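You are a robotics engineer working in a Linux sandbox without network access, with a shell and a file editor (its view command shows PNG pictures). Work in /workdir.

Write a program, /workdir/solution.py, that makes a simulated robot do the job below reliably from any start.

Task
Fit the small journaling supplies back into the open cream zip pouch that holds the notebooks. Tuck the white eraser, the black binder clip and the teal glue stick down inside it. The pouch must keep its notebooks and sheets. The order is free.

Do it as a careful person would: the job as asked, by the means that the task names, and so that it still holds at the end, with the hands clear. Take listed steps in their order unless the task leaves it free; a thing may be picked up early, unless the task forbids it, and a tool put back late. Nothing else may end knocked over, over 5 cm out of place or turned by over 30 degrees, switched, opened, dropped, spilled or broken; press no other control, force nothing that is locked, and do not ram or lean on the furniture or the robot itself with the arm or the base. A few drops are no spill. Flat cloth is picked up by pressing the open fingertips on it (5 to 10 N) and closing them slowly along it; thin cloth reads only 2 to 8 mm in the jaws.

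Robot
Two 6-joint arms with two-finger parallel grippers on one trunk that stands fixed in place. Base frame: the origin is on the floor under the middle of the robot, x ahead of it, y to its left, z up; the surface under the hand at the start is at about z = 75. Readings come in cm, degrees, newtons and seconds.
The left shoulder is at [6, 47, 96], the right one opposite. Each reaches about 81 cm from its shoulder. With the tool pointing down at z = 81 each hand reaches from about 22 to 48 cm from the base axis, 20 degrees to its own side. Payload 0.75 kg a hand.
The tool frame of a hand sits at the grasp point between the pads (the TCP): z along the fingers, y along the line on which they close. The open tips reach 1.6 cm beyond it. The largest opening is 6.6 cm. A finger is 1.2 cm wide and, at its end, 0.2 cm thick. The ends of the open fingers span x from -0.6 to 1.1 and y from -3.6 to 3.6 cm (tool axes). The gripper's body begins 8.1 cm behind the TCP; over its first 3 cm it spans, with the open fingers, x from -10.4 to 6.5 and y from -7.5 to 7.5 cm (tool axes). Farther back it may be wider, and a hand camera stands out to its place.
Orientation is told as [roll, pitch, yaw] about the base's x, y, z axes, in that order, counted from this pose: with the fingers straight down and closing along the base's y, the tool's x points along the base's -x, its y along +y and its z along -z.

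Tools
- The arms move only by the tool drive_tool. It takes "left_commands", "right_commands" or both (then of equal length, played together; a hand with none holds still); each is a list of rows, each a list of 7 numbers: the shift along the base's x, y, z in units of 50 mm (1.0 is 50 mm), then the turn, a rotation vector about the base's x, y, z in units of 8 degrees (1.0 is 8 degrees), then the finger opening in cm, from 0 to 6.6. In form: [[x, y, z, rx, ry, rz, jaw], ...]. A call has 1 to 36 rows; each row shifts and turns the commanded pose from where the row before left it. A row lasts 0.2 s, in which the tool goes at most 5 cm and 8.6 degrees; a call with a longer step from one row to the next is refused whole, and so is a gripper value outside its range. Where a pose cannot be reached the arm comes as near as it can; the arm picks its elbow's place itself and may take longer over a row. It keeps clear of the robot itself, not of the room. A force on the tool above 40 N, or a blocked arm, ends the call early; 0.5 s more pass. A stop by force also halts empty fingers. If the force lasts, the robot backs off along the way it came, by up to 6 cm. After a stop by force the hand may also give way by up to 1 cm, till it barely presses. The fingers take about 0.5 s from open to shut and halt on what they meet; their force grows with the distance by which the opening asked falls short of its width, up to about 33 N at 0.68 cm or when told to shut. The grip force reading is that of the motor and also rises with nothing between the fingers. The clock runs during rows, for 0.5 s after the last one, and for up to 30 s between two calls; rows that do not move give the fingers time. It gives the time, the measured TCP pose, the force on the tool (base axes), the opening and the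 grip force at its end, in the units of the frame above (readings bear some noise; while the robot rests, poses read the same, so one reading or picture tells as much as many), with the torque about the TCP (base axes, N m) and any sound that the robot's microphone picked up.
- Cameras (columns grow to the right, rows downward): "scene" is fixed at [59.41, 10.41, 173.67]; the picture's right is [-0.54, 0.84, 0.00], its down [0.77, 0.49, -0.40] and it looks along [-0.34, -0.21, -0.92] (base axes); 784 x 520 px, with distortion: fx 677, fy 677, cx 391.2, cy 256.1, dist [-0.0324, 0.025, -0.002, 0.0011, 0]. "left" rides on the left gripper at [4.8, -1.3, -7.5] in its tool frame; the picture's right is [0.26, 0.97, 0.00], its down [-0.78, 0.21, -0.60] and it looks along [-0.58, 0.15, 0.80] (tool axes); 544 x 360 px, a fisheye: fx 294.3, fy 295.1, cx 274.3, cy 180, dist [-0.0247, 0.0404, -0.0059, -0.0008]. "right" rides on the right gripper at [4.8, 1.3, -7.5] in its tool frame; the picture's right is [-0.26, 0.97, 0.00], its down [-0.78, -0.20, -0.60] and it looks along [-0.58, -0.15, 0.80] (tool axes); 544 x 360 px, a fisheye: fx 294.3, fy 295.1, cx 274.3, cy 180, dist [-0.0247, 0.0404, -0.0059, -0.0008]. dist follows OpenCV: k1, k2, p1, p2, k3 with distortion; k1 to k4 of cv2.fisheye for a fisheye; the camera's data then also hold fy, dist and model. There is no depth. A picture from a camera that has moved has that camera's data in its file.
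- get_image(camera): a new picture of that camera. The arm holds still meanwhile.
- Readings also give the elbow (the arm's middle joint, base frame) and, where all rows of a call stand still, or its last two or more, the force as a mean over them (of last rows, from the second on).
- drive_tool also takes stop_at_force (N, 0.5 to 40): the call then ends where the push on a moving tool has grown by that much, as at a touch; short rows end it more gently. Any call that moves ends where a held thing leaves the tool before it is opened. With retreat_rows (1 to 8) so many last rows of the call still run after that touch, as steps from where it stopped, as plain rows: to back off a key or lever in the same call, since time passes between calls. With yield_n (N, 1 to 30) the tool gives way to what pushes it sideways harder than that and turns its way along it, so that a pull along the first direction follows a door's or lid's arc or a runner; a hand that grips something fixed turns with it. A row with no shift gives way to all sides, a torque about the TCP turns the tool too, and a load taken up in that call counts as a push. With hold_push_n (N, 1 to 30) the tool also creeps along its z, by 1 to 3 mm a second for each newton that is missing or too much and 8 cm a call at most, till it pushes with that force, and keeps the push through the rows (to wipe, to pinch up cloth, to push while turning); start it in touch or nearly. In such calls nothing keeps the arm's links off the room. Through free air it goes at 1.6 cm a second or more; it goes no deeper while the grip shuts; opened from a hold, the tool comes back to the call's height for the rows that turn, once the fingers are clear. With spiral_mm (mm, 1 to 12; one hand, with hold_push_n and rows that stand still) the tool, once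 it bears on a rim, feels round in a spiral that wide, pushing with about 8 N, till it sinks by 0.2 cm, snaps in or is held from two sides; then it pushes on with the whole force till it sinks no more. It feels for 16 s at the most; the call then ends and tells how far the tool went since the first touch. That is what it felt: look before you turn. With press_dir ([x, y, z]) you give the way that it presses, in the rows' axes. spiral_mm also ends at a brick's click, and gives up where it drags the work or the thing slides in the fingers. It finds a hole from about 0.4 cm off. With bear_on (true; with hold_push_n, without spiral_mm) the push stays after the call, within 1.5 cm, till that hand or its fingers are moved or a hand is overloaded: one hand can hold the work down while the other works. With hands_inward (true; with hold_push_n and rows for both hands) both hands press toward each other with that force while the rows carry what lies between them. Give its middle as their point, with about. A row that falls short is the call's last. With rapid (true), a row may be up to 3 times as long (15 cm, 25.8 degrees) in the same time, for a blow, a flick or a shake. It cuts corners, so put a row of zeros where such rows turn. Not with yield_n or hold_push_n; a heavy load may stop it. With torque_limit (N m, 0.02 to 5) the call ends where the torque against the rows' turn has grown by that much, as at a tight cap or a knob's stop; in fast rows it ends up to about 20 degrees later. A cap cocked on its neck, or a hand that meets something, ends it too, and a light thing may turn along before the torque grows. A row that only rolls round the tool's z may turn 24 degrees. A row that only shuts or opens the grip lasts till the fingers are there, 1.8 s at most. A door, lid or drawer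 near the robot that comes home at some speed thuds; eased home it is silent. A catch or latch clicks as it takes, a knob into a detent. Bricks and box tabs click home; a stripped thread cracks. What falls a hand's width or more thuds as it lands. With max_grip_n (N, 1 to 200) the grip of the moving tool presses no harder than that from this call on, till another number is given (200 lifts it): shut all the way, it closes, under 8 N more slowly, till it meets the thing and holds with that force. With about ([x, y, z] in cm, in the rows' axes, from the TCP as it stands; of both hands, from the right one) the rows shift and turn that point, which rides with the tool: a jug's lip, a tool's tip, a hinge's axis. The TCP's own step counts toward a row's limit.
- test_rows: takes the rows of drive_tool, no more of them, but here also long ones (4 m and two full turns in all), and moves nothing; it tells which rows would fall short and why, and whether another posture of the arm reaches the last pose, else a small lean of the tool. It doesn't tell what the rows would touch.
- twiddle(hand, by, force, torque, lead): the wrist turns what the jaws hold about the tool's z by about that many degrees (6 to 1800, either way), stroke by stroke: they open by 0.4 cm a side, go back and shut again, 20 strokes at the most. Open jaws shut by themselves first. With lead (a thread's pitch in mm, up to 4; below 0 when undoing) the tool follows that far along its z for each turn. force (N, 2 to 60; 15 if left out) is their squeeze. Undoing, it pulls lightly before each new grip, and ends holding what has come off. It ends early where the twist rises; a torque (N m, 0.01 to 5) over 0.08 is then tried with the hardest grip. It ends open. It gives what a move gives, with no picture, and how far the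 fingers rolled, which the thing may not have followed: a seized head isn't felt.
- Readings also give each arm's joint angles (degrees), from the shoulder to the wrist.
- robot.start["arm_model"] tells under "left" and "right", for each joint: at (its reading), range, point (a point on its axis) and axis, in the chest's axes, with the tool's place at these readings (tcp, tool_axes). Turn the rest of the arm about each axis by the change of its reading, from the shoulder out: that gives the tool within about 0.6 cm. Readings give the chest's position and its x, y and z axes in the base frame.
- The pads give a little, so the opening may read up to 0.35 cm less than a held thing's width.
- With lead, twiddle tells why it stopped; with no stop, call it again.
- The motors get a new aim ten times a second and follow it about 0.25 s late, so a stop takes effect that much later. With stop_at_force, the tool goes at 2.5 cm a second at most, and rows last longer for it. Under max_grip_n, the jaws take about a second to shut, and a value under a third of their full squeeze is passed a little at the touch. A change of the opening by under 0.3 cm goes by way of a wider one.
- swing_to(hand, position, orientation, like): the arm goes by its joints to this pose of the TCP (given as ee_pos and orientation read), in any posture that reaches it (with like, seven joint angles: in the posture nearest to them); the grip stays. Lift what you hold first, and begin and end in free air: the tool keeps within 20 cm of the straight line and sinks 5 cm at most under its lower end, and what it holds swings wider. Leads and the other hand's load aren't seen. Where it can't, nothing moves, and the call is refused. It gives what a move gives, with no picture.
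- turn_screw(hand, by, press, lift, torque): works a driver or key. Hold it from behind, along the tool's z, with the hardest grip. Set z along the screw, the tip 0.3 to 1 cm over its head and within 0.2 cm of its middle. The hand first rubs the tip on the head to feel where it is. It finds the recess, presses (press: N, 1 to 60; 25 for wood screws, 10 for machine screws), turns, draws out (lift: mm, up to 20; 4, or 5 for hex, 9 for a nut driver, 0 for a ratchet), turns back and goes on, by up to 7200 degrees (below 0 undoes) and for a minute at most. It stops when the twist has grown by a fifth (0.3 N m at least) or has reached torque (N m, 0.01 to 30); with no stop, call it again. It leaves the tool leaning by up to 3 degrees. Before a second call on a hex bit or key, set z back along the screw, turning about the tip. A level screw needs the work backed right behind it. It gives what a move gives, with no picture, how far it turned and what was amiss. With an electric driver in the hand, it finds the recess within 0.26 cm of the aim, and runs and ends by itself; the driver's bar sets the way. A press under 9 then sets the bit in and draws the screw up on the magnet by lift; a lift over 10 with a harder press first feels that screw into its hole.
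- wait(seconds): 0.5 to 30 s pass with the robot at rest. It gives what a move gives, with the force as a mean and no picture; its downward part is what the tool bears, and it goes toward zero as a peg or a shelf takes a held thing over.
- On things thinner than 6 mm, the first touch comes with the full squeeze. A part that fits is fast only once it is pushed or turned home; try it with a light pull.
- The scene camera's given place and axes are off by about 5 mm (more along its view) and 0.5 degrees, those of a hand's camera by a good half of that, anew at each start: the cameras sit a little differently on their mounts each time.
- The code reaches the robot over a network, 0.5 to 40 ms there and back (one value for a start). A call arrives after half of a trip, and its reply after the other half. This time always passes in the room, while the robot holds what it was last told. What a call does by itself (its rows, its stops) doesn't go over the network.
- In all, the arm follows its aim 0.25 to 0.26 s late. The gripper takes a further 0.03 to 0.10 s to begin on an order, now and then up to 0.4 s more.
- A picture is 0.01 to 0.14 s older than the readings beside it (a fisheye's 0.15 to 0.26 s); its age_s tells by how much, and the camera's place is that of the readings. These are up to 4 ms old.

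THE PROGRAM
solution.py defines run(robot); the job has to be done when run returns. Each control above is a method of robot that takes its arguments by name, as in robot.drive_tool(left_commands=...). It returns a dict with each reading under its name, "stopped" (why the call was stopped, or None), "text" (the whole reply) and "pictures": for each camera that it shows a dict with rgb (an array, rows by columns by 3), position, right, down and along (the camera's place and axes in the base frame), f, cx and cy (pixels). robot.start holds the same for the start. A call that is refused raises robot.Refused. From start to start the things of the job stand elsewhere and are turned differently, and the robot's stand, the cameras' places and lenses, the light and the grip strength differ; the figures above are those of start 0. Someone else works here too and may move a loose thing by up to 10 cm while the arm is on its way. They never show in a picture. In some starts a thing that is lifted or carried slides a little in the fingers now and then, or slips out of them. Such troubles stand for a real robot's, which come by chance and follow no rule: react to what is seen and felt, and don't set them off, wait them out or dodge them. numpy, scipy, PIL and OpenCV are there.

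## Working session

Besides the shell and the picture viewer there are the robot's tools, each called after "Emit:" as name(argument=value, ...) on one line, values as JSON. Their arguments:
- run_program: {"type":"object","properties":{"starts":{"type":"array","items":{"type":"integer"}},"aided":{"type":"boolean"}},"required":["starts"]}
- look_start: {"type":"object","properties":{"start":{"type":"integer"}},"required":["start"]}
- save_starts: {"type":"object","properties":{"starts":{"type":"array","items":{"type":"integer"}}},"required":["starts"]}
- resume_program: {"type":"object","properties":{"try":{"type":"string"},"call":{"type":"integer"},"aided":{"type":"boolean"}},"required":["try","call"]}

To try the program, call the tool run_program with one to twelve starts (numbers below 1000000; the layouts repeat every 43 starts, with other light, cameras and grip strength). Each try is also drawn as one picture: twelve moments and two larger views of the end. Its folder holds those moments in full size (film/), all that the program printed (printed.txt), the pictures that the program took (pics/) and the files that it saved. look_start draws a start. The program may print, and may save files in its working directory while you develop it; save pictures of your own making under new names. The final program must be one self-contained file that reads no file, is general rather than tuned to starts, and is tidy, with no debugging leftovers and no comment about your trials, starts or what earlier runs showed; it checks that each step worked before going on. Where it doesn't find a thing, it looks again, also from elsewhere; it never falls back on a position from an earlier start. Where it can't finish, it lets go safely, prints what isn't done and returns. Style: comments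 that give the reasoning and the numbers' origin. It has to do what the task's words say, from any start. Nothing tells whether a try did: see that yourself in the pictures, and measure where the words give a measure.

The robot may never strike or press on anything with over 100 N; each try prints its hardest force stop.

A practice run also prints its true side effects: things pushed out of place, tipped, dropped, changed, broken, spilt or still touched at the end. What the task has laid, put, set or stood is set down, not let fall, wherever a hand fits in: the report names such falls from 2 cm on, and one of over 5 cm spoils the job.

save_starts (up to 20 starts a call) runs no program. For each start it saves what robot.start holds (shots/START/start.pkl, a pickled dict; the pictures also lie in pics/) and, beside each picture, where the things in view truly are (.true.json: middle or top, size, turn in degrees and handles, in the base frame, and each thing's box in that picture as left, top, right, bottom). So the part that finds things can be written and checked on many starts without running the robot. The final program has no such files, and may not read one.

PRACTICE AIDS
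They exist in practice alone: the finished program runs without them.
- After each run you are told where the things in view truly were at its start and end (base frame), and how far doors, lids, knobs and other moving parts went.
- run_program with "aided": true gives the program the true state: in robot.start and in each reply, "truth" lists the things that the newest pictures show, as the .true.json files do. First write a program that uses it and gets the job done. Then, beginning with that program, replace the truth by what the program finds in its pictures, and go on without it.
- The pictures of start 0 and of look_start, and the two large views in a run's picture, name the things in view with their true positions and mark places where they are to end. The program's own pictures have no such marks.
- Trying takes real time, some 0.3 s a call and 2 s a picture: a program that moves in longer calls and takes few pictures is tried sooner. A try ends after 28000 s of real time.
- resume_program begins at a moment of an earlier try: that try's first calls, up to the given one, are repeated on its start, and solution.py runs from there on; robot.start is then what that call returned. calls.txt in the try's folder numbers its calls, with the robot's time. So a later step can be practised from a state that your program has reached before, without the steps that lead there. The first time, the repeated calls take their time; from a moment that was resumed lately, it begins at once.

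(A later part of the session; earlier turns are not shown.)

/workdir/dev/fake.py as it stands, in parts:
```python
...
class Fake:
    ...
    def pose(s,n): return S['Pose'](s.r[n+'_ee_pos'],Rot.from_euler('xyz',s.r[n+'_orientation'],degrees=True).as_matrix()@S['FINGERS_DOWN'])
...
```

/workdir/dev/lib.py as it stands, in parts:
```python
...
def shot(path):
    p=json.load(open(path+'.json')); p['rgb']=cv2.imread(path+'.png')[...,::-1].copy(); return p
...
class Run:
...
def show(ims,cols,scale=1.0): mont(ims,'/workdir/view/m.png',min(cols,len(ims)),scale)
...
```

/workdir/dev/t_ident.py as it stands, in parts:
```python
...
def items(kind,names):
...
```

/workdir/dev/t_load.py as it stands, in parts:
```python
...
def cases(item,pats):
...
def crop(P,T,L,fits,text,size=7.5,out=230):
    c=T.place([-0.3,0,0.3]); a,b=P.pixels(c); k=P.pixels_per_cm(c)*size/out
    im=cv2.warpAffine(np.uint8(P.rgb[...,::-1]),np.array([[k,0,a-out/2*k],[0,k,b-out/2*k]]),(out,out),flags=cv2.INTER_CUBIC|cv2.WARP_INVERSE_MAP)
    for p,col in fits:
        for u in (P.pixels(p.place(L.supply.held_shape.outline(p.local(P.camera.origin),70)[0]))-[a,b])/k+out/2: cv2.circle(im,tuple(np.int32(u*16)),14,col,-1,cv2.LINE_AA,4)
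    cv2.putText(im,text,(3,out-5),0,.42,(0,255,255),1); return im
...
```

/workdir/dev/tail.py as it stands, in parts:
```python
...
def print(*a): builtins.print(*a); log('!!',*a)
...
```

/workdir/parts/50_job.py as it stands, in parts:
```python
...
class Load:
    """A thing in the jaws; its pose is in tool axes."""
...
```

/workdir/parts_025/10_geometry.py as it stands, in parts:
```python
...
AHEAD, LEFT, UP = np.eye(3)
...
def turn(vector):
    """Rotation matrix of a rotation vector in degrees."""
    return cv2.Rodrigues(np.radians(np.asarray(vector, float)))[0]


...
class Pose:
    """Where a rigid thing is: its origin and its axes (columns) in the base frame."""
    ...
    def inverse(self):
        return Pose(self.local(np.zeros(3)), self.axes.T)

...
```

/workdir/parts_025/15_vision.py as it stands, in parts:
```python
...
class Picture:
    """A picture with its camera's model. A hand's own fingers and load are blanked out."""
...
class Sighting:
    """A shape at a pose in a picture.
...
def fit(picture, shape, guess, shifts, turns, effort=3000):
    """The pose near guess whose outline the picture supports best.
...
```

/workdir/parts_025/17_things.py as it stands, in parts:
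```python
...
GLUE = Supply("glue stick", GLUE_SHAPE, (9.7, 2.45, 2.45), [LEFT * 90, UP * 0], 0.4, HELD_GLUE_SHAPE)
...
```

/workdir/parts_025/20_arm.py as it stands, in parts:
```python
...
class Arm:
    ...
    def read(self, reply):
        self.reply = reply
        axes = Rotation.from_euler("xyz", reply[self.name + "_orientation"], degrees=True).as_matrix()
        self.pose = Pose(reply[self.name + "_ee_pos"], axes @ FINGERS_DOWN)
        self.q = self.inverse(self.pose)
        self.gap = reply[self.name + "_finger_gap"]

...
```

View /workdir/view/m.png

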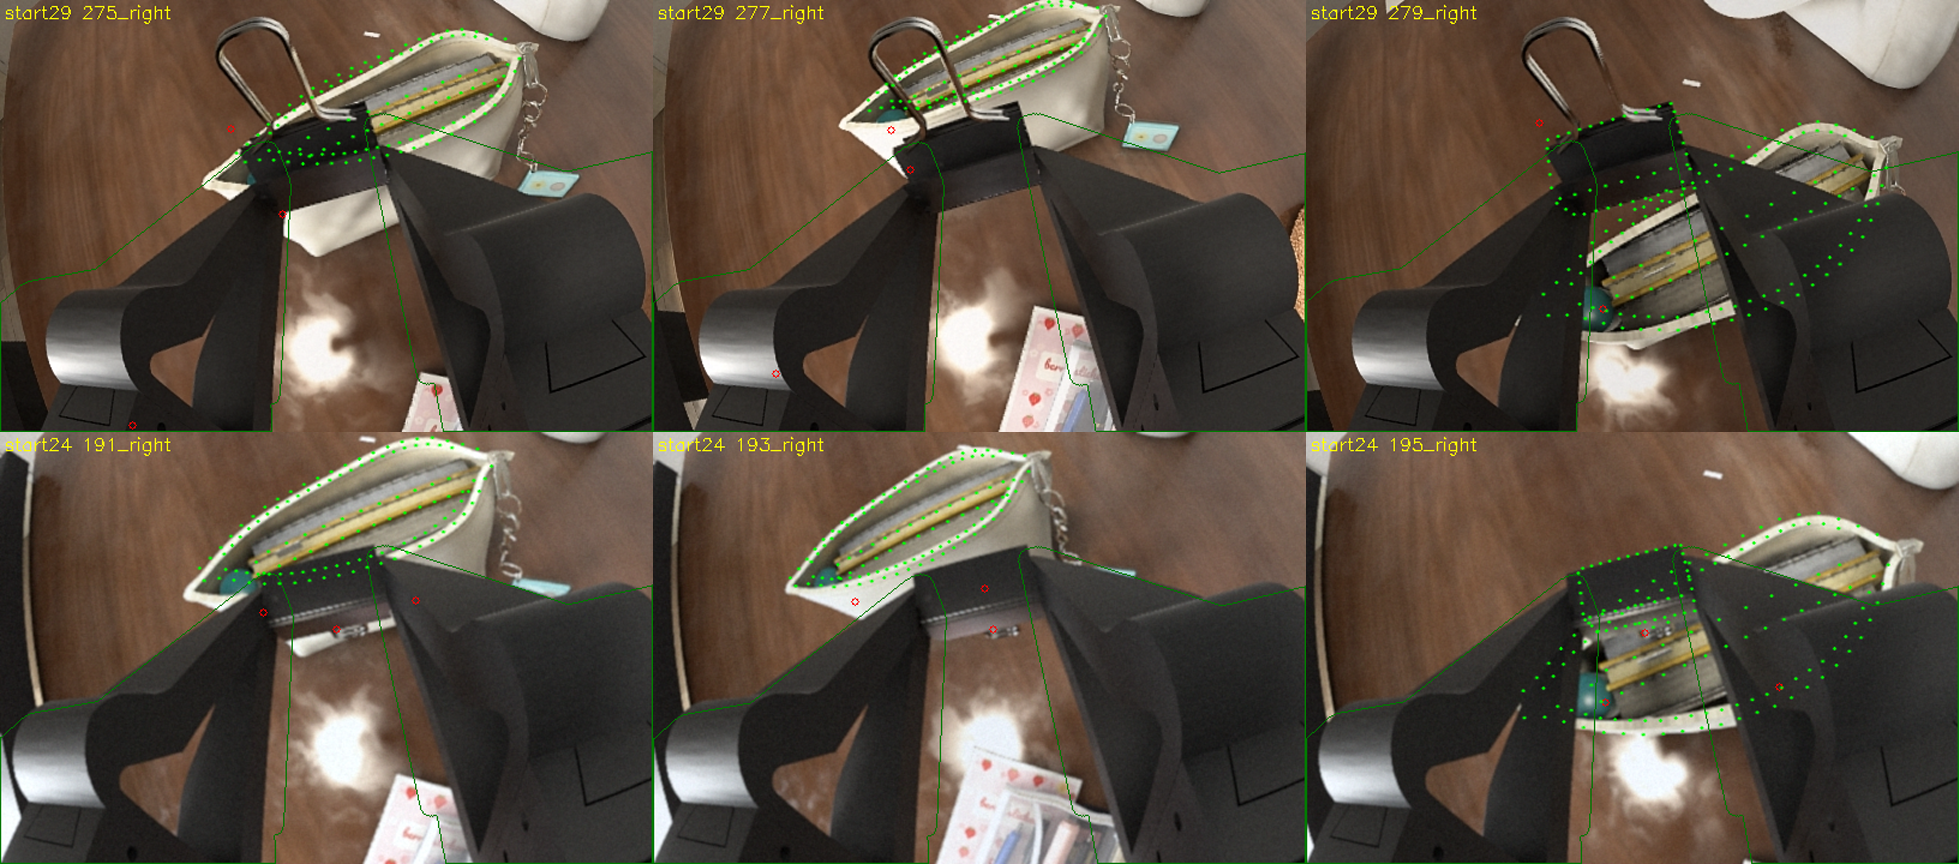

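```bash
cd /workdir && sed -n '/t=228.7/,/279_right check/p' runs/025_start29/log.txt | cut -c1-200
```

```text
== binder clip t=228.7
  150_scene find_pouch ca q0.53 r0.00 v1.00 d[-0.  0. -0.] w[-0.  0.  0.]
  150_scene cand bi 0.41/0.79@[ 32 -29]* true [31.3, -31.1, 75.8] -142.0
  153_right cand bi 0.33/0.73@[ 30 -29]* true [31.3, -31.1, 75.8] -142.0
  153_right cand er 0.60/0.88@[33 -7]* 
  150_scene sharpened er q0.64 r0.61 v1.00 d[2.2 0.6 0. ] w[0. 0. 4.]
  150_scene sharpened bi q0.40 r0.79 v1.00 d[0.8 1.2 0. ] w[0. 0. 6.]
  located [ 31.6 -29.5  75.8] -59
  plan_move True 3.1 s
take right hd121 tilt15 open6.6 cost1.8 comfort33 q[  28.   20.  130.   28.   34. -116.]
  156_right take bi q0.42 r0.36 v0.92 d[ 0.6 -1.   0.5] w[1. 1. 1.]
  158_right take bi q0.37 r0.13 v0.96 d[ 0.5 -0.  -0.2] w[-1.  1.  0.]
  160_right take bi q0.34 r0.50 v1.00 d[0.2 0.2 0.1] w[ 0.  1. -0.]
   sink False
  taken gap 3.1 foot[ 4.7 -0.  -0.2] tilt-105
set_down [ 34. -22.  77.]
   sink False
== binder clip t=273.3
  183_scene find_pouch ca q0.53 r0.00 v1.00 d[ 0.1 -0.   0. ] w[ 0.  0. -0.]
  183_scene cand bi 0.43/0.78@[ 35 -22]* true [34.9, -23.8, 75.8] -143.0
  186_right cand bi 0.40/0.76@[ 34 -23]* true [34.9, -23.8, 75.8] -143.0
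  186_right cand er 0.68/0.87@[33 -9]* 
  183_scene sharpened er q0.64 r0.60 v1.00 d[-0.3 -0.6 -0. ] w[0. 0. 4.]
  183_scene sharpened bi q0.42 r0.78 v1.00 d[ 0.3  1.5 -0. ] w[0. 0. 3.]
  located [ 35.1 -22.3  75.8] -58
take right hd-58 tilt38 open6.6 cost0.0 comfort35 q[ 60.  39. 101. -37.  66. 141.]
  189_right take bi q0.60 r0.80 v1.00 d[ 2.5 -3.8 -1. ] w[-3.  8. -1.]
!! binder clip: it is no longer where it was
== binder clip t=292.7
  192_scene find_pouch ca q0.54 r0.00 v1.00 d[0. 0. 0.] w[-0. -0. -0.]
  192_scene cand bi 0.42/0.78@[ 35 -22]* true [34.9, -23.8, 75.8] -143.0
  195_right cand bi 0.36/0.77@[ 34 -23]* true [34.9, -23.8, 75.8] -143.0
  195_right cand er 0.66/0.86@[33 -9]* 
  192_scene sharpened er q0.64 r0.61 v1.00 d[0.4 0.6 0. ] w[0. 0. 4.]
  192_scene sharpened bi q0.42 r0.77 v1.00 d[0.3 1.5 0. ] w[0. 0. 3.]
  located [ 35.1 -22.3  75.8] -57
take right hd-57 tilt38 open6.6 cost0.0 comfort22 q[ 60.  39. 101. -37.  65. 141.]
  198_right take bi q0.58 r0.82 v1.00 d[ 2.4 -3.8 -0.9] w[-2.  7. -2.]
!! binder clip: it is no longer where it was
== eraser t=313.2
  201_scene find_pouch ca q0.54 r0.00 v1.00 d[ 0.  0. -0.] w[ 0. -0.  0.]
  201_scene cand er 0.64/0.62@[ 33 -10]* true [32.9, -11.4, 75.6] -108.0
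  204_right cand er 0.53/0.70@[ 31 -11]* true [32.9, -11.4, 75.6] -108.0
  204_right cand bi 0.37/0.66@[ 30 -20] 
  201_scene sharpened bi q0.39 r0.77 v1.00 d[-0.4 -2.8 -0. ] w[0. 0. 2.]
  201_scene sharpened er q0.64 r0.61 v1.00 d[-1.8  1.1 -0. ] w[0. 0. 4.]
  located [32.9 -9.7 75.6] -113
  plan_move False 12.8 s
!! eraser: no hand can get at it
== eraser t=323.9
  206_scene find_pouch ca q0.53 r0.00 v1.00 d[-0.1  0.   0. ] w[-0. -0.  0.]
  206_scene cand er 0.64/0.62@[ 33 -10]* true [32.9, -11.4, 75.6] -108.0
  209_right cand er 0.58/0.71@[ 31 -11]* true [32.9, -11.4, 75.6] -108.0
  209_right cand bi 0.38/0.85@[ 30 -20] 
  206_scene sharpened er q0.64 r0.61 v1.00 d[-1.8  1.  -0. ] w[0. 0. 3.]
  located [32.9 -9.8 75.6] -112
  plan_move False 17.9 s
!! eraser: no hand can get at it
== binder clip t=346.8
  211_scene find_pouch ca q0.53 r0.00 v1.00 d[-0. -0. -0.] w[ 0. -0.  1.]
  211_scene cand bi 0.42/0.77@[ 35 -22]* true [34.9, -23.8, 75.8] -143.0
  214_right cand bi 0.35/0.68@[ 33 -23]* true [34.9, -23.8, 75.8] -143.0
  214_right cand er  
  211_scene sharpened bi q0.42 r0.77 v1.00 d[0.  1.8 0. ] w[0. 0. 4.]
  located [ 35.1 -22.3  75.8] -58
  plan_move True 3.5 s
take right hd122 tilt15 open6.6 cost1.8 comfort33 q[  35.   28.  114.   24.   40. -105.]
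  217_right take bi q0.44 r0.52 v0.91 d[ 0.7 -1.1  0.6] w[ 1.  1. -1.]
  219_right take bi q0.40 r0.34 v0.95 d[ 0.6 -0.  -0.1] w[ 0.  1. -2.]
  221_right take bi q0.37 r0.34 v1.00 d[ 0.2  0.1 -0.1] w[-1.  2.  1.]
   sink False
  taken gap 3.1 foot[ 4.7 -0.  -0.2] tilt-105
set_down [ 33. -21.  77.]
   sink False
== binder clip t=410.7
  244_scene find_pouch ca q0.53 r0.00 v1.00 d[-0.1  0.1 -0.1] w[0. 0. 0.]
  244_scene cand bi 0.41/0.77@[ 36 -20]* true [35.3, -22.2, 75.8] -111.0
  247_right cand bi 0.36/0.47@[ 34 -21]* true [35.3, -22.2, 75.8] -111.0
  247_right cand er 0.66/0.86@[32 -9]* 
  244_scene sharpened er q0.64 r0.61 v1.00 d[-0.1 -0.7  0. ] w[0. 0. 4.]
  244_scene sharpened bi q0.40 r0.76 v1.00 d[0.9 1.3 0. ] w[0. 0. 6.]
  located [ 35.5 -20.5  75.8] -30
take right hd-30 tilt38 open6.6 cost0.0 comfort31 q[ 64.  33. 114. -53.  50. 135.]
  250_right take bi q0.54 r0.74 v1.00 d[ 1.8 -4.8 -1. ] w[-2.  2.  2.]
!! binder clip: it is no longer where it was
== binder clip t=430.1
  253_scene find_pouch ca q0.54 r0.00 v1.00 d[-0.1  0.   0. ] w[-0. -0. -0.]
  253_scene cand bi 0.41/0.78@[ 36 -20]* true [35.3, -22.2, 75.8] -111.0
  256_right cand bi 0.30/0.62@[ 31 -20] true [35.3, -22.2, 75.8] -111.0
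  256_right cand er  
  253_scene sharpened bi q0.32 r0.76 v1.00 d[-1.  -1.3 -0. ] w[0. 0. 3.]
  located [ 32.4 -19.1  75.8] 153
take right hd153 tilt38 open6.6 cost0.0 comfort35 q[  28.   41.   96.   32.   70. -143.]
  259_right take bi q0.36 r-0.09 v1.00 d[0.3 0.4 1.4] w[-5.  1.  0.]
  261_right take bi q0.35 r0.15 v1.00 d[ 0.1  0.1 -0.2] w[ 0.  1. -4.]
  263_right take bi q0.30 r-0.50 v1.00 d[-0.1  0.2 -0.2] w[ 1. -0. -0.]
   sink False
  taken gap 3.08 foot[-3.2  0.   4. ] tilt51
  275_right sight_pouch ca q0.58 r0.00 v0.61 d[ 2.4 -1.4 -0.4] w[-0.  2. -4.]
  277_right sight_pouch ca q0.41 r0.00 v1.00 d[-0.2  0.3  1. ] w[ 1. -0.  0.]
  279_right check_load foot[-2.6 -0.   3.1] tilt52 lean1
```

```bash
cd /workdir && grep -v "cand\|believed" runs/025_start23/log.txt | cut -c1-200 | head -64; cat > /tmp/v.py <<'EOF'
exec(open('/workdir/dev/t_load.py').read().split("if __name__")[0])
run=Run('025_start23'); ims=[]
for k,r in run.pics.items():
    fs=[f for f in run.fits if f['pic']==k and f['who']=='sight_pouch']
    if fs and r['load'] and r['load'][0][:2]=='gl':
        P=Picture(shot(r['path'])); T=Pose(*r['tool']); L=Load(GLUE,Pose(*r['load'][1]))
        gs=[f for f in run.fits if f['pic']==k and f['name']=='glue stick']
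        fits=[(T@L.pose,(255,128,0))]
        if gs:
            b=max(gs,key=lambda f:(f['q']-0.28)*Sighting(P,GLUE.held_shape,Pose(*f['pose']),np.zeros(0)).length); fits=[(Pose(*b['pose']),(0,255,0))]
        ims.append(crop(P,T,L,fits,k+' t%s'%r['truth'].get('glue stick',{}).get('tilt'),size=8,out=320))
show(ims,6)
EOF
python /tmp/v.py
```

```text
== glue stick t=0
  003_scene sharpened gl q0.53 r0.00 v1.00 d[-0.   1.5  1. ] w[-1. -0.  0.]
  located [28.5 15.9 79.8] 0
take left hd70 tilt50 open6.6 cost0.0 comfort35 q[ 69.  42.  84. -30.  95. -32.]
  020_left take gl q0.76 r0.86 v1.00 d[-0.3  0.6 -0.5] w[-1.  4. -1.]
  022_left take gl q0.81 r0.88 v1.00 d[-0.1  0.   0.2] w[-1.  0.  0.]
  024_left take gl q0.79 r0.85 v1.00 d[-0.   0.1  0.2] w[ 1.  0. -0.]
  taken gap 2.21 foot[-6.8  0.   5.3] tilt50
  031_left sight_pouch ca q0.67 r0.00 v0.78 d[ 1.1 -0.1  1.7] w[-1. -0.  1.]
  033_left sight_pouch ca q0.67 r0.00 v1.00 d[-0.2 -0.   0.6] w[ 0. -1.  0.]
  035_left check_load foot[-7.  -0.   5.5] tilt52 lean1
  035_left sight_pouch ca q0.20 r0.00 v0.40 d[-0.4  0.1 -0.5] w[-0. -0.  0.]
  036_scene find_pouch ca q0.44 r0.00 v1.00 d[0. 0. 0.] w[ 0.  0. -0.]
  040_left sight_pouch ca q0.68 r0.00 v0.73 d[ 1.1 -0.   1.8] w[ 0. -0.  2.]
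  042_left sight_pouch ca q0.66 r0.00 v1.00 d[-0.2  0.1  0.4] w[-1. -1. -0.]
  044_left check_load foot[-5.8  0.3  6.8] tilt41 lean3
  044_left sight_pouch ca q0.60 r0.00 v0.34 d[-0.6 -0.8 -0.1] w[-0.  0. -1.]
tuck left q[ 40.  60.  19.  22.  54. 150.] tilt41 foot[-5.8  0.3  6.8]
  true pouch [62.1 -5.5  0. ] -8
   sink True
   sink True
   sink True
   gone True 1.3
  END gl[-13.4   8.1  76.3] t90 [74.9, 77.6] | er[-23.5  23.3  75.6] t0 [75.0, 76.2] | bi[-31.5  -7.7  75.8] t0 [75.0, 76.7] [62.1, -5.6, 80.8]
  089_scene find_pouch ca q0.60 r0.00 v1.00 d[ 0.  -0.1  0.1] w[ 0. -0.  1.]
!! glue stick: its cap does not show in the pouch
== glue stick t=117.5
  091_scene find_pouch ca q0.60 r0.00 v1.00 d[ 0. -0.  0.] w[ 0.  0. -0.]
  091_scene sharpened gl q0.27 r0.00 v1.00 d[-1.4  1.   0. ] w[0. 0. 0.]
  located [49.2  3.4 76.2] -78
take left hd-78 tilt38 open6.2 cost0.0 comfort35 q[ 35.  46.  85.  54.  31. -86.]
  097_left take gl q0.69 r0.80 v1.00 d[-2.1  1.7  1.3] w[-2. -1.  2.]
  099_left take gl q0.68 r0.76 v1.00 d[ 0.   0.1 -0.2] w[ 0. -1. -0.]
  101_left take gl q0.66 r0.67 v1.00 d[ 0.   0.  -0.2] w[ 0. -0. -0.]
   sink True
  taken gap 2.35 foot[-6.9 -0.   5.7] tilt53
  113_left sight_pouch ca q0.67 r0.00 v0.72 d[1.3 0.1 1.6] w[-1.  1.  1.]
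  115_left sight_pouch ca q0.64 r0.00 v1.00 d[ 0.1 -0.4  0.3] w[-0. -0. -1.]
  117_left check_load foot[-5.4  1.3  7.9] tilt38 lean9
  121_left sight_pouch ca q0.58 r0.00 v0.79 d[ 0.9 -0.7  1.3] w[-1. -2.  1.]
  123_left sight_pouch ca q0.63 r0.00 v1.00 d[-0.3 -0.2  0.2] w[ 0.  0. -1.]
  125_left check_load foot[-6.6 -0.2  6.3] tilt50 lean0
  125_left sight_pouch ca q0.65 r0.00 v0.43 d[-0.2 -0.3 -0. ] w[ 0. -0. -0.]
tuck left q[ 43.  59.  15.   7.  62. 156.] tilt50 foot[-6.6 -0.2  6.3]
   sink True
   sink True
   sink True
   gone True 1.42
  END gl[-7.9 -0.1 81.1] t2 [76.2, 86.0] | er[-23.5  23.3  75.6] t0 [75.0, 76.2] | bi[-31.5  -7.7  75.8] t0 [75.0, 76.7] [62.5, -5.7, 80.7]
  170_scene find_pouch ca q0.53 r0.00 v1.00 d[ 0.3 -0.2  0.1] w[0. 0. 1.]
== eraser t=209.1
  172_scene find_pouch ca q0.53 r0.00 v1.00 d[ 0. -0. -0.] w[-0. -0.  0.]
  172_scene sharpened er q0.67 r0.58 v1.00 d[-0.1 -2.1  0. ] w[ 0.  0. -1.]
  located [41.9 21.6 75.6] 165
  plan_move True 3.1 s
take left hd-15 tilt15 open6.0 cost0.0 comfort35 q[ 38.  29. 110. -13.  27.  34.]
  178_left take er q0.77 r0.80 v1.00 d[0.4 1.  0.7] w[ 1. -6.  1.]
  180_left take er q0.75 r0.78 v1.00 d[-0.   0.1  0.1] w[-0. -1.  1.]
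  182_left take er q0.75 r0.65 v1.00 d[-0.1 -0.1  0. ] w[-1.  0.  1.]
   sink True
  taken gap 2.11 foot[ 3.4 -0.  -0.3] tilt-105
set_down [43.  6. 77.]
   sink False
== eraser t=253.1
```

View /workdir/view/m.png

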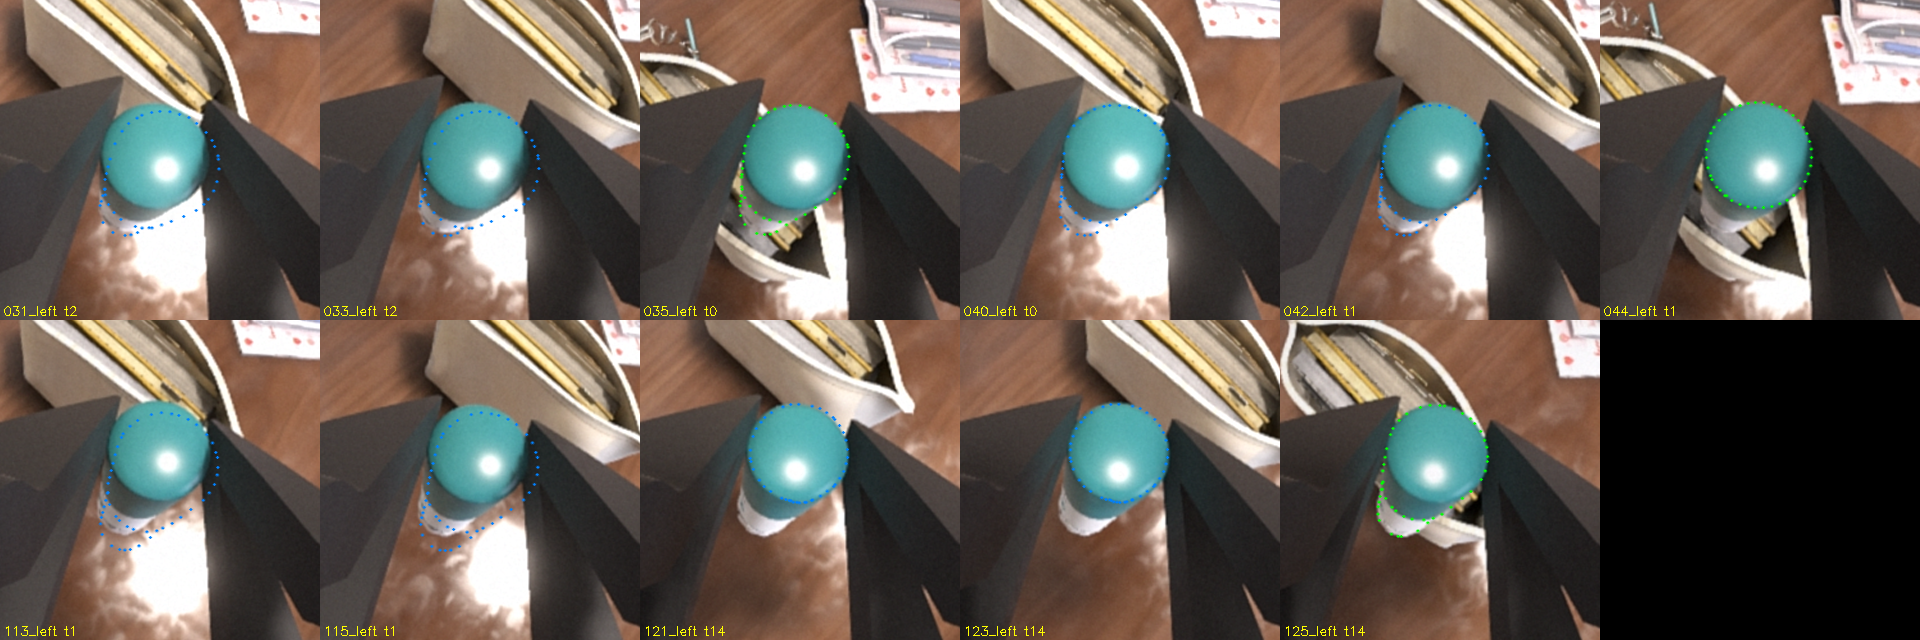

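```bash
cd /workdir && cat > dev/t_load3.py <<'EOF'
exec(open('/workdir/dev/t_load.py').read().split("if __name__")[0])
from multiprocessing import Pool
cv2.setNumThreads(1)
def job(a):
    name,k0,k=a; run=Run(name); r=run.pics[k0]; L=Load(GLUE,Pose(*r['load'][1]))
    P=Picture(shot(run.pics[k]['path'])); T=Pose(*run.pics[k]['tool']); ax=T.axes.T; out=[]
    for s,lean in product((0,-10,10),(0,-8,8)):
        g=T@Pose(np.zeros(3),turn(LEFT*s+np.cross(L.down,LEFT)*lean))@L.pose
        seen=fit(P,GLUE.held_shape,g,ax*[[.4],[.2],[.4]],ax*[[2],[3],[2]],2000); N=Load(GLUE,T.inverse()@seen.pose)
        out.append((seen.quality,seen.length,seen.relief,N.tilt,N.lean,seen.pose.origin,seen.pose.axes))
    return name,k,L.tilt,out
if __name__=='__main__':
    jobs=[]
    for run,g in cases('gl',['021','022','023','024','025']):
        hov=[k for k in g if any(f['pic']==k and f['name']=='glue stick' for f in run.fits)] or g[-1:]
        jobs+=[(run.name,g[0],k) for k in hov[-2:]]
    with Pool(2) as p: R=p.map(job,jobs)
    pickle.dump(R,open('/tmp/glfits.pkl','wb'))
    for name,k,t,out in R:
        print(name[1:],k[:3],f't{t:.0f}',' | '.join(f'{q:.2f} {(q-.28)*l:.1f} r{r:.2f} t{t:.0f}/{le:.0f}' for q,l,r,t,le,_,_ in sorted(out,key=lambda o:-(o[0]-.28)*o[1])[:9:2]))
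EOF
time OMP_NUM_THREADS=1 python dev/t_load3.py
```

```text
Traceback (most recent call last):
  File "/workdir/dev/t_load3.py", line 14, in <module>
    for run,g in cases('gl',['021','022','023','024','025']):
                 ~~~~~^^^^^^^^^^^^^^^^^^^^^^^^^^^^^^^^^^^^^^
  File "<string>", line 19, in cases
  File "<string>", line 39, in __init__
KeyError: 'kind'

real	0m0.394s
user	0m0.342s
sys	0m0.043s
```

```bash
cd /workdir && sed -i "s/\['021','022','023','024','025'\]/['021','022','024','025']/" dev/t_load3.py && time OMP_NUM_THREADS=1 python dev/t_load3.py
```

```text
21_start1 020 t50 0.60 2.3 r0.22 t50/0 | 0.57 2.1 r0.18 t50/1 | 0.58 1.5 r0.68 t38/-2 | 0.45 1.4 r0.16 t56/5 | 0.31 0.2 r0.00 t60/-9
21_start1 024 t50 0.65 2.5 r0.16 t48/0 | 0.67 2.1 r0.73 t39/-1 | 0.58 2.1 r0.19 t48/2 | 0.45 1.4 r0.00 t59/6 | 0.43 1.1 r0.20 t53/-6
21_start10 037 t50 0.63 2.0 r0.74 t36/2 | 0.51 1.7 r0.08 t50/1 | 0.45 1.1 r0.68 t46/7 | 0.38 0.8 r0.00 t58/-7 | 0.37 0.7 r0.00 t62/7
21_start10 041 t50 0.58 2.2 r0.08 t50/2 | 0.65 2.0 r0.75 t41/8 | 0.61 1.9 r0.75 t36/0 | 0.42 1.0 r0.02 t49/-5 | 0.42 0.9 r0.67 t38/-6
21_start11 023 t50 0.58 2.2 r0.15 t51/2 | 0.56 1.5 r0.63 t40/9 | 0.50 1.3 r0.62 t40/2 | 0.39 1.0 r0.00 t63/-6 | 0.29 0.1 r0.00 t61/8
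21_start11 027 t50 0.60 2.3 r0.00 t51/2 | 0.60 1.7 r0.64 t39/9 | 0.41 1.2 r0.00 t62/-7 | 0.39 0.9 r0.00 t57/6 | 0.38 0.8 r0.00 t50/-7
21_start13 021 t50 0.56 2.1 r0.05 t50/1 | 0.55 2.0 r0.03 t50/1 | 0.44 1.1 r0.75 t35/-6 | 0.35 0.6 r0.00 t52/-7 | 0.27 -0.1 r0.00 t60/6
21_start13 025 t50 0.59 2.3 r0.00 t50/1 | 0.64 2.0 r0.78 t37/2 | 0.42 1.2 r0.00 t59/-4 | 0.40 0.9 r0.00 t51/-6 | 0.34 0.5 r0.00 t61/-10
21_start4 020 t50 0.61 2.3 r0.39 t50/4 | 0.59 2.2 r0.42 t51/4 | 0.58 1.7 r0.62 t35/-3 | 0.42 1.0 r0.11 t49/-5 | 0.37 0.7 r0.00 t58/7
21_start4 024 t50 0.62 2.4 r0.11 t50/4 | 0.61 2.4 r0.18 t51/4 | 0.59 1.7 r0.70 t39/9 | 0.46 1.3 r0.05 t49/-7 | 0.37 0.8 r0.00 t63/-6
21_start5 022 t50 0.68 2.9 r0.32 t50/-1 | 0.67 2.8 r0.30 t50/-0 | 0.55 2.1 r0.21 t53/3 | 0.65 2.1 r0.73 t38/-2 | 0.45 1.2 r0.68 t36/6
21_start5 026 t50 0.67 2.9 r0.35 t50/-1 | 0.67 2.8 r0.35 t50/-1 | 0.62 2.5 r0.31 t50/1 | 0.68 2.3 r0.71 t41/-7 | 0.43 1.1 r0.33 t42/6
21_start6 019 t50 0.58 2.2 r0.00 t50/-1 | 0.57 2.1 r0.00 t50/-0 | 0.61 1.7 r0.73 t37/2 | 0.34 0.5 r0.00 t59/-8 | 0.33 0.4 r0.00 t61/8
21_start6 023 t50 0.61 2.4 r0.00 t50/-0 | 0.60 2.4 r0.00 t50/-0 | 0.66 1.9 r0.73 t40/7 | 0.45 1.3 r0.00 t55/4 | 0.39 0.8 r0.11 t44/-9
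21_start8 020 t50 0.55 1.9 r0.00 t52/0 | 0.62 1.9 r0.71 t41/8 | 0.49 1.3 r0.71 t36/-4 | 0.37 0.8 r0.00 t60/-0 | 0.31 0.3 r0.00 t63/10
21_start8 024 t50 0.57 2.1 r0.00 t51/0 | 0.64 1.8 r0.75 t38/1 | 0.56 1.6 r0.75 t37/-2 | 0.43 1.2 r0.00 t52/-5 | 0.34 0.5 r0.00 t57/7
22_start1 020 t50 0.64 2.5 r0.46 t50/-1 | 0.65 2.0 r0.73 t39/-1 | 0.59 1.8 r0.73 t38/1 | 0.52 1.5 r0.78 t46/-8 | 0.40 0.9 r0.17 t55/-6
22_start1 024 t50 0.64 2.5 r0.39 t50/-0 | 0.66 2.1 r0.71 t40/-1 | 0.56 2.0 r0.29 t50/2 | 0.55 1.8 r0.56 t50/-3 | 0.48 1.5 r0.00 t56/4
22_start15 023 t50 0.60 2.2 r0.13 t50/3 | 0.62 1.9 r0.72 t35/-1 | 0.64 1.8 r0.73 t40/7 | 0.43 1.2 r0.00 t59/-3 | 0.34 0.5 r0.00 t62/7
22_start15 027 t50 0.64 2.5 r0.09 t50/3 | 0.64 2.4 r0.08 t50/3 | 0.68 2.0 r0.75 t40/8 | 0.58 1.8 r0.74 t36/-3 | 0.44 1.3 r0.00 t53/-5
22_start17 028 t50 0.55 2.0 r0.04 t49/-2 | 0.53 1.3 r0.54 t39/7 | 0.43 1.2 r0.09 t53/-6 | 0.38 0.7 r0.00 t47/-6 | 0.28 0.0 r0.00 t61/5
22_start17 032 t50 0.60 2.4 r0.00 t49/-2 | 0.59 1.8 r0.70 t36/1 | 0.43 1.4 r0.00 t64/-6 | 0.45 1.2 r0.28 t47/3 | 0.37 0.7 r0.00 t44/-7
22_start18 025 t50 0.63 2.5 r0.35 t50/2 | 0.65 2.2 r0.73 t42/11 | 0.67 2.1 r0.71 t40/2 | 0.48 1.7 r0.00 t59/-6 | 0.40 1.0 r0.00 t59/10
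22_start18 043 t50 0.54 2.3 r0.06 t62/-5 | 0.54 1.5 r0.59 t42/8 | 0.56 1.5 r0.56 t40/3 | 0.42 1.1 r0.24 t57/3 | 0.34 0.5 r0.13 t61/6
22_start18 061 t50 0.53 2.2 r0.00 t62/-5 | 0.48 1.6 r0.02 t55/-4 | 0.54 1.4 r0.61 t40/3 | 0.42 1.0 r0.18 t53/3 | 0.35 0.6 r0.00 t61/7
22_start19 020 t50 0.61 2.5 r0.20 t49/-1 | 0.61 1.7 r0.69 t39/7 | 0.54 1.4 r0.69 t40/9 | 0.38 0.9 r0.00 t58/-8 | 0.33 0.4 r0.07 t57/5
22_start19 024 t50 0.64 2.7 r0.05 t49/-1 | 0.67 2.1 r0.73 t40/8 | 0.48 1.8 r0.00 t62/-5 | 0.40 1.0 r0.00 t58/-1 | 0.32 0.4 r0.00 t57/7
22_start4 019 t50 0.58 2.0 r0.55 t51/3 | 0.56 1.5 r0.75 t41/9 | 0.52 1.4 r0.73 t37/-4 | 0.42 1.1 r0.00 t58/-7 | 0.41 1.0 r0.00 t57/6
22_start4 023 t50 0.60 2.2 r0.56 t50/3 | 0.65 1.9 r0.75 t41/9 | 0.59 1.8 r0.75 t39/-3 | 0.45 1.4 r0.00 t62/-8 | 0.42 1.0 r0.05 t52/-7
22_start5 021 t50 0.67 2.8 r0.30 t50/0 | 0.63 2.5 r0.21 t50/1 | 0.63 1.9 r0.73 t38/-2 | 0.43 1.3 r0.00 t58/10 | 0.40 0.8 r0.14 t43/6
22_start5 025 t50 0.68 2.9 r0.30 t50/1 | 0.64 2.7 r0.27 t51/1 | 0.71 2.2 r0.69 t40/-7 | 0.43 1.1 r0.16 t44/7 | 0.38 1.0 r0.00 t63/8
22_start8 021 t50 0.55 1.9 r0.15 t49/0 | 0.59 1.6 r0.70 t37/1 | 0.51 1.4 r0.71 t42/9 | 0.38 0.8 r0.00 t51/-6 | 0.29 0.1 r0.00 t64/10
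22_start8 025 t50 0.56 2.0 r0.00 t50/1 | 0.60 1.7 r0.73 t37/2 | 0.43 1.3 r0.00 t61/-7 | 0.46 1.1 r0.74 t37/-4 | 0.32 0.3 r0.00 t56/7
24_start15 028 t50 0.58 2.3 r0.00 t51/-0 | 0.58 2.2 r0.00 t50/0 | 0.64 1.9 r0.72 t38/9 | 0.43 1.2 r0.00 t54/7 | 0.39 0.8 r0.00 t44/-7
24_start18 025 t49 0.64 2.6 r0.63 t49/3 | 0.65 2.3 r0.72 t38/-2 | 0.65 2.2 r0.72 t41/11 | 0.50 1.6 r0.19 t50/-3 | 0.39 0.9 r0.00 t56/12
24_start18 094 t52 0.57 2.1 r0.13 t51/-5 | 0.56 2.1 r0.11 t52/-6 | 0.58 1.4 r0.69 t37/2 | 0.31 0.2 r0.03 t54/8 | 0.29 0.1 r0.07 t61/2
24_start4 023 t51 0.62 2.3 r0.64 t51/4 | 0.66 2.0 r0.75 t40/9 | 0.56 1.9 r0.68 t51/5 | 0.46 1.3 r0.06 t58/2 | 0.41 1.0 r0.00 t52/-7
24_start4 092 t52 0.63 2.4 r0.30 t52/-3 | 0.57 2.1 r0.32 t55/-2 | 0.40 1.0 r0.00 t64/6 | 0.39 0.8 r0.02 t51/7 | 0.34 0.5 r0.00 t63/-8
25_start16 024 t50 0.59 2.2 r0.38 t50/3 | 0.63 2.0 r0.73 t35/-3 | 0.63 1.8 r0.73 t39/11 | 0.55 1.5 r0.73 t43/8 | 0.31 0.3 r0.00 t61/7
25_start20 024 t50 0.57 2.2 r0.24 t50/1 | 0.61 1.8 r0.72 t40/8 | 0.45 1.4 r0.00 t59/-7 | 0.44 1.2 r0.31 t51/8 | 0.40 1.0 r0.00 t56/6
25_start21 025 t50 0.60 2.4 r0.23 t51/2 | 0.63 1.9 r0.76 t41/3 | 0.61 1.8 r0.77 t42/9 | 0.42 1.2 r0.00 t60/-5 | 0.39 0.9 r0.00 t58/3
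25_start21 047 t50 0.63 2.4 r0.20 t51/1 | 0.61 1.9 r0.78 t42/8 | 0.43 1.1 r0.00 t56/8 | 0.45 1.1 r0.75 t47/8 | 0.39 0.9 r0.00 t59/-5
25_start21 242 t51 0.63 2.5 r0.42 t51/2 | 0.69 2.4 r0.75 t36/-3 | 0.66 2.1 r0.75 t43/10 | 0.49 1.5 r0.12 t53/-4 | 0.43 1.1 r0.53 t55/7
25_start23 035 t50 0.60 2.3 r0.17 t52/1 | 0.68 2.3 r0.77 t43/8 | 0.55 1.8 r0.77 t43/-3 | 0.43 1.2 r0.00 t60/4 | 0.41 1.1 r0.00 t61/-5
25_start23 044 t50 0.59 2.2 r0.16 t51/1 | 0.68 2.2 r0.78 t39/1 | 0.54 1.7 r0.77 t41/-3 | 0.39 0.9 r0.00 t64/1 | 0.37 0.7 r0.00 t60/7
25_start23 125 t53 0.60 2.3 r0.45 t50/-0 | 0.61 1.6 r0.51 t37/9 | 0.42 1.1 r0.00 t57/-6 | 0.36 0.6 r0.45 t51/9 | 0.27 -0.1 r0.03 t61/8
25_start24 024 t50 0.64 2.6 r0.28 t50/3 | 0.67 2.2 r0.75 t41/9 | 0.60 2.0 r0.74 t37/-3 | 0.48 1.7 r0.00 t61/-5 | 0.39 1.0 r0.00 t62/1
25_start27 024 t50 0.62 2.4 r0.17 t50/1 | 0.63 1.9 r0.74 t38/0 | 0.54 1.6 r0.74 t39/-3 | 0.44 1.4 r0.00 t59/-6 | 0.42 1.1 r0.00 t56/7
25_start29 038 t50 0.62 2.5 r0.00 t51/-1 | 0.56 2.1 r0.00 t51/-3 | 0.53 1.5 r0.67 t41/0 | 0.53 1.4 r0.70 t42/8 | 0.35 0.5 r0.00 t44/-7
25_start29 054 t50 0.64 2.6 r0.00 t51/-1 | 0.61 2.4 r0.00 t51/-2 | 0.54 1.5 r0.71 t36/1 | 0.42 1.1 r0.00 t56/4 | 0.37 0.7 r0.00 t58/-9
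25_start41 021 t50 0.59 2.2 r0.03 t50/3 | 0.58 2.2 r0.03 t51/3 | 0.64 2.0 r0.76 t39/9 | 0.61 1.8 r0.76 t39/2 | 0.47 1.4 r0.02 t48/-4
real	0m19.019s
user	0m34.204s
sys	0m0.479s
```

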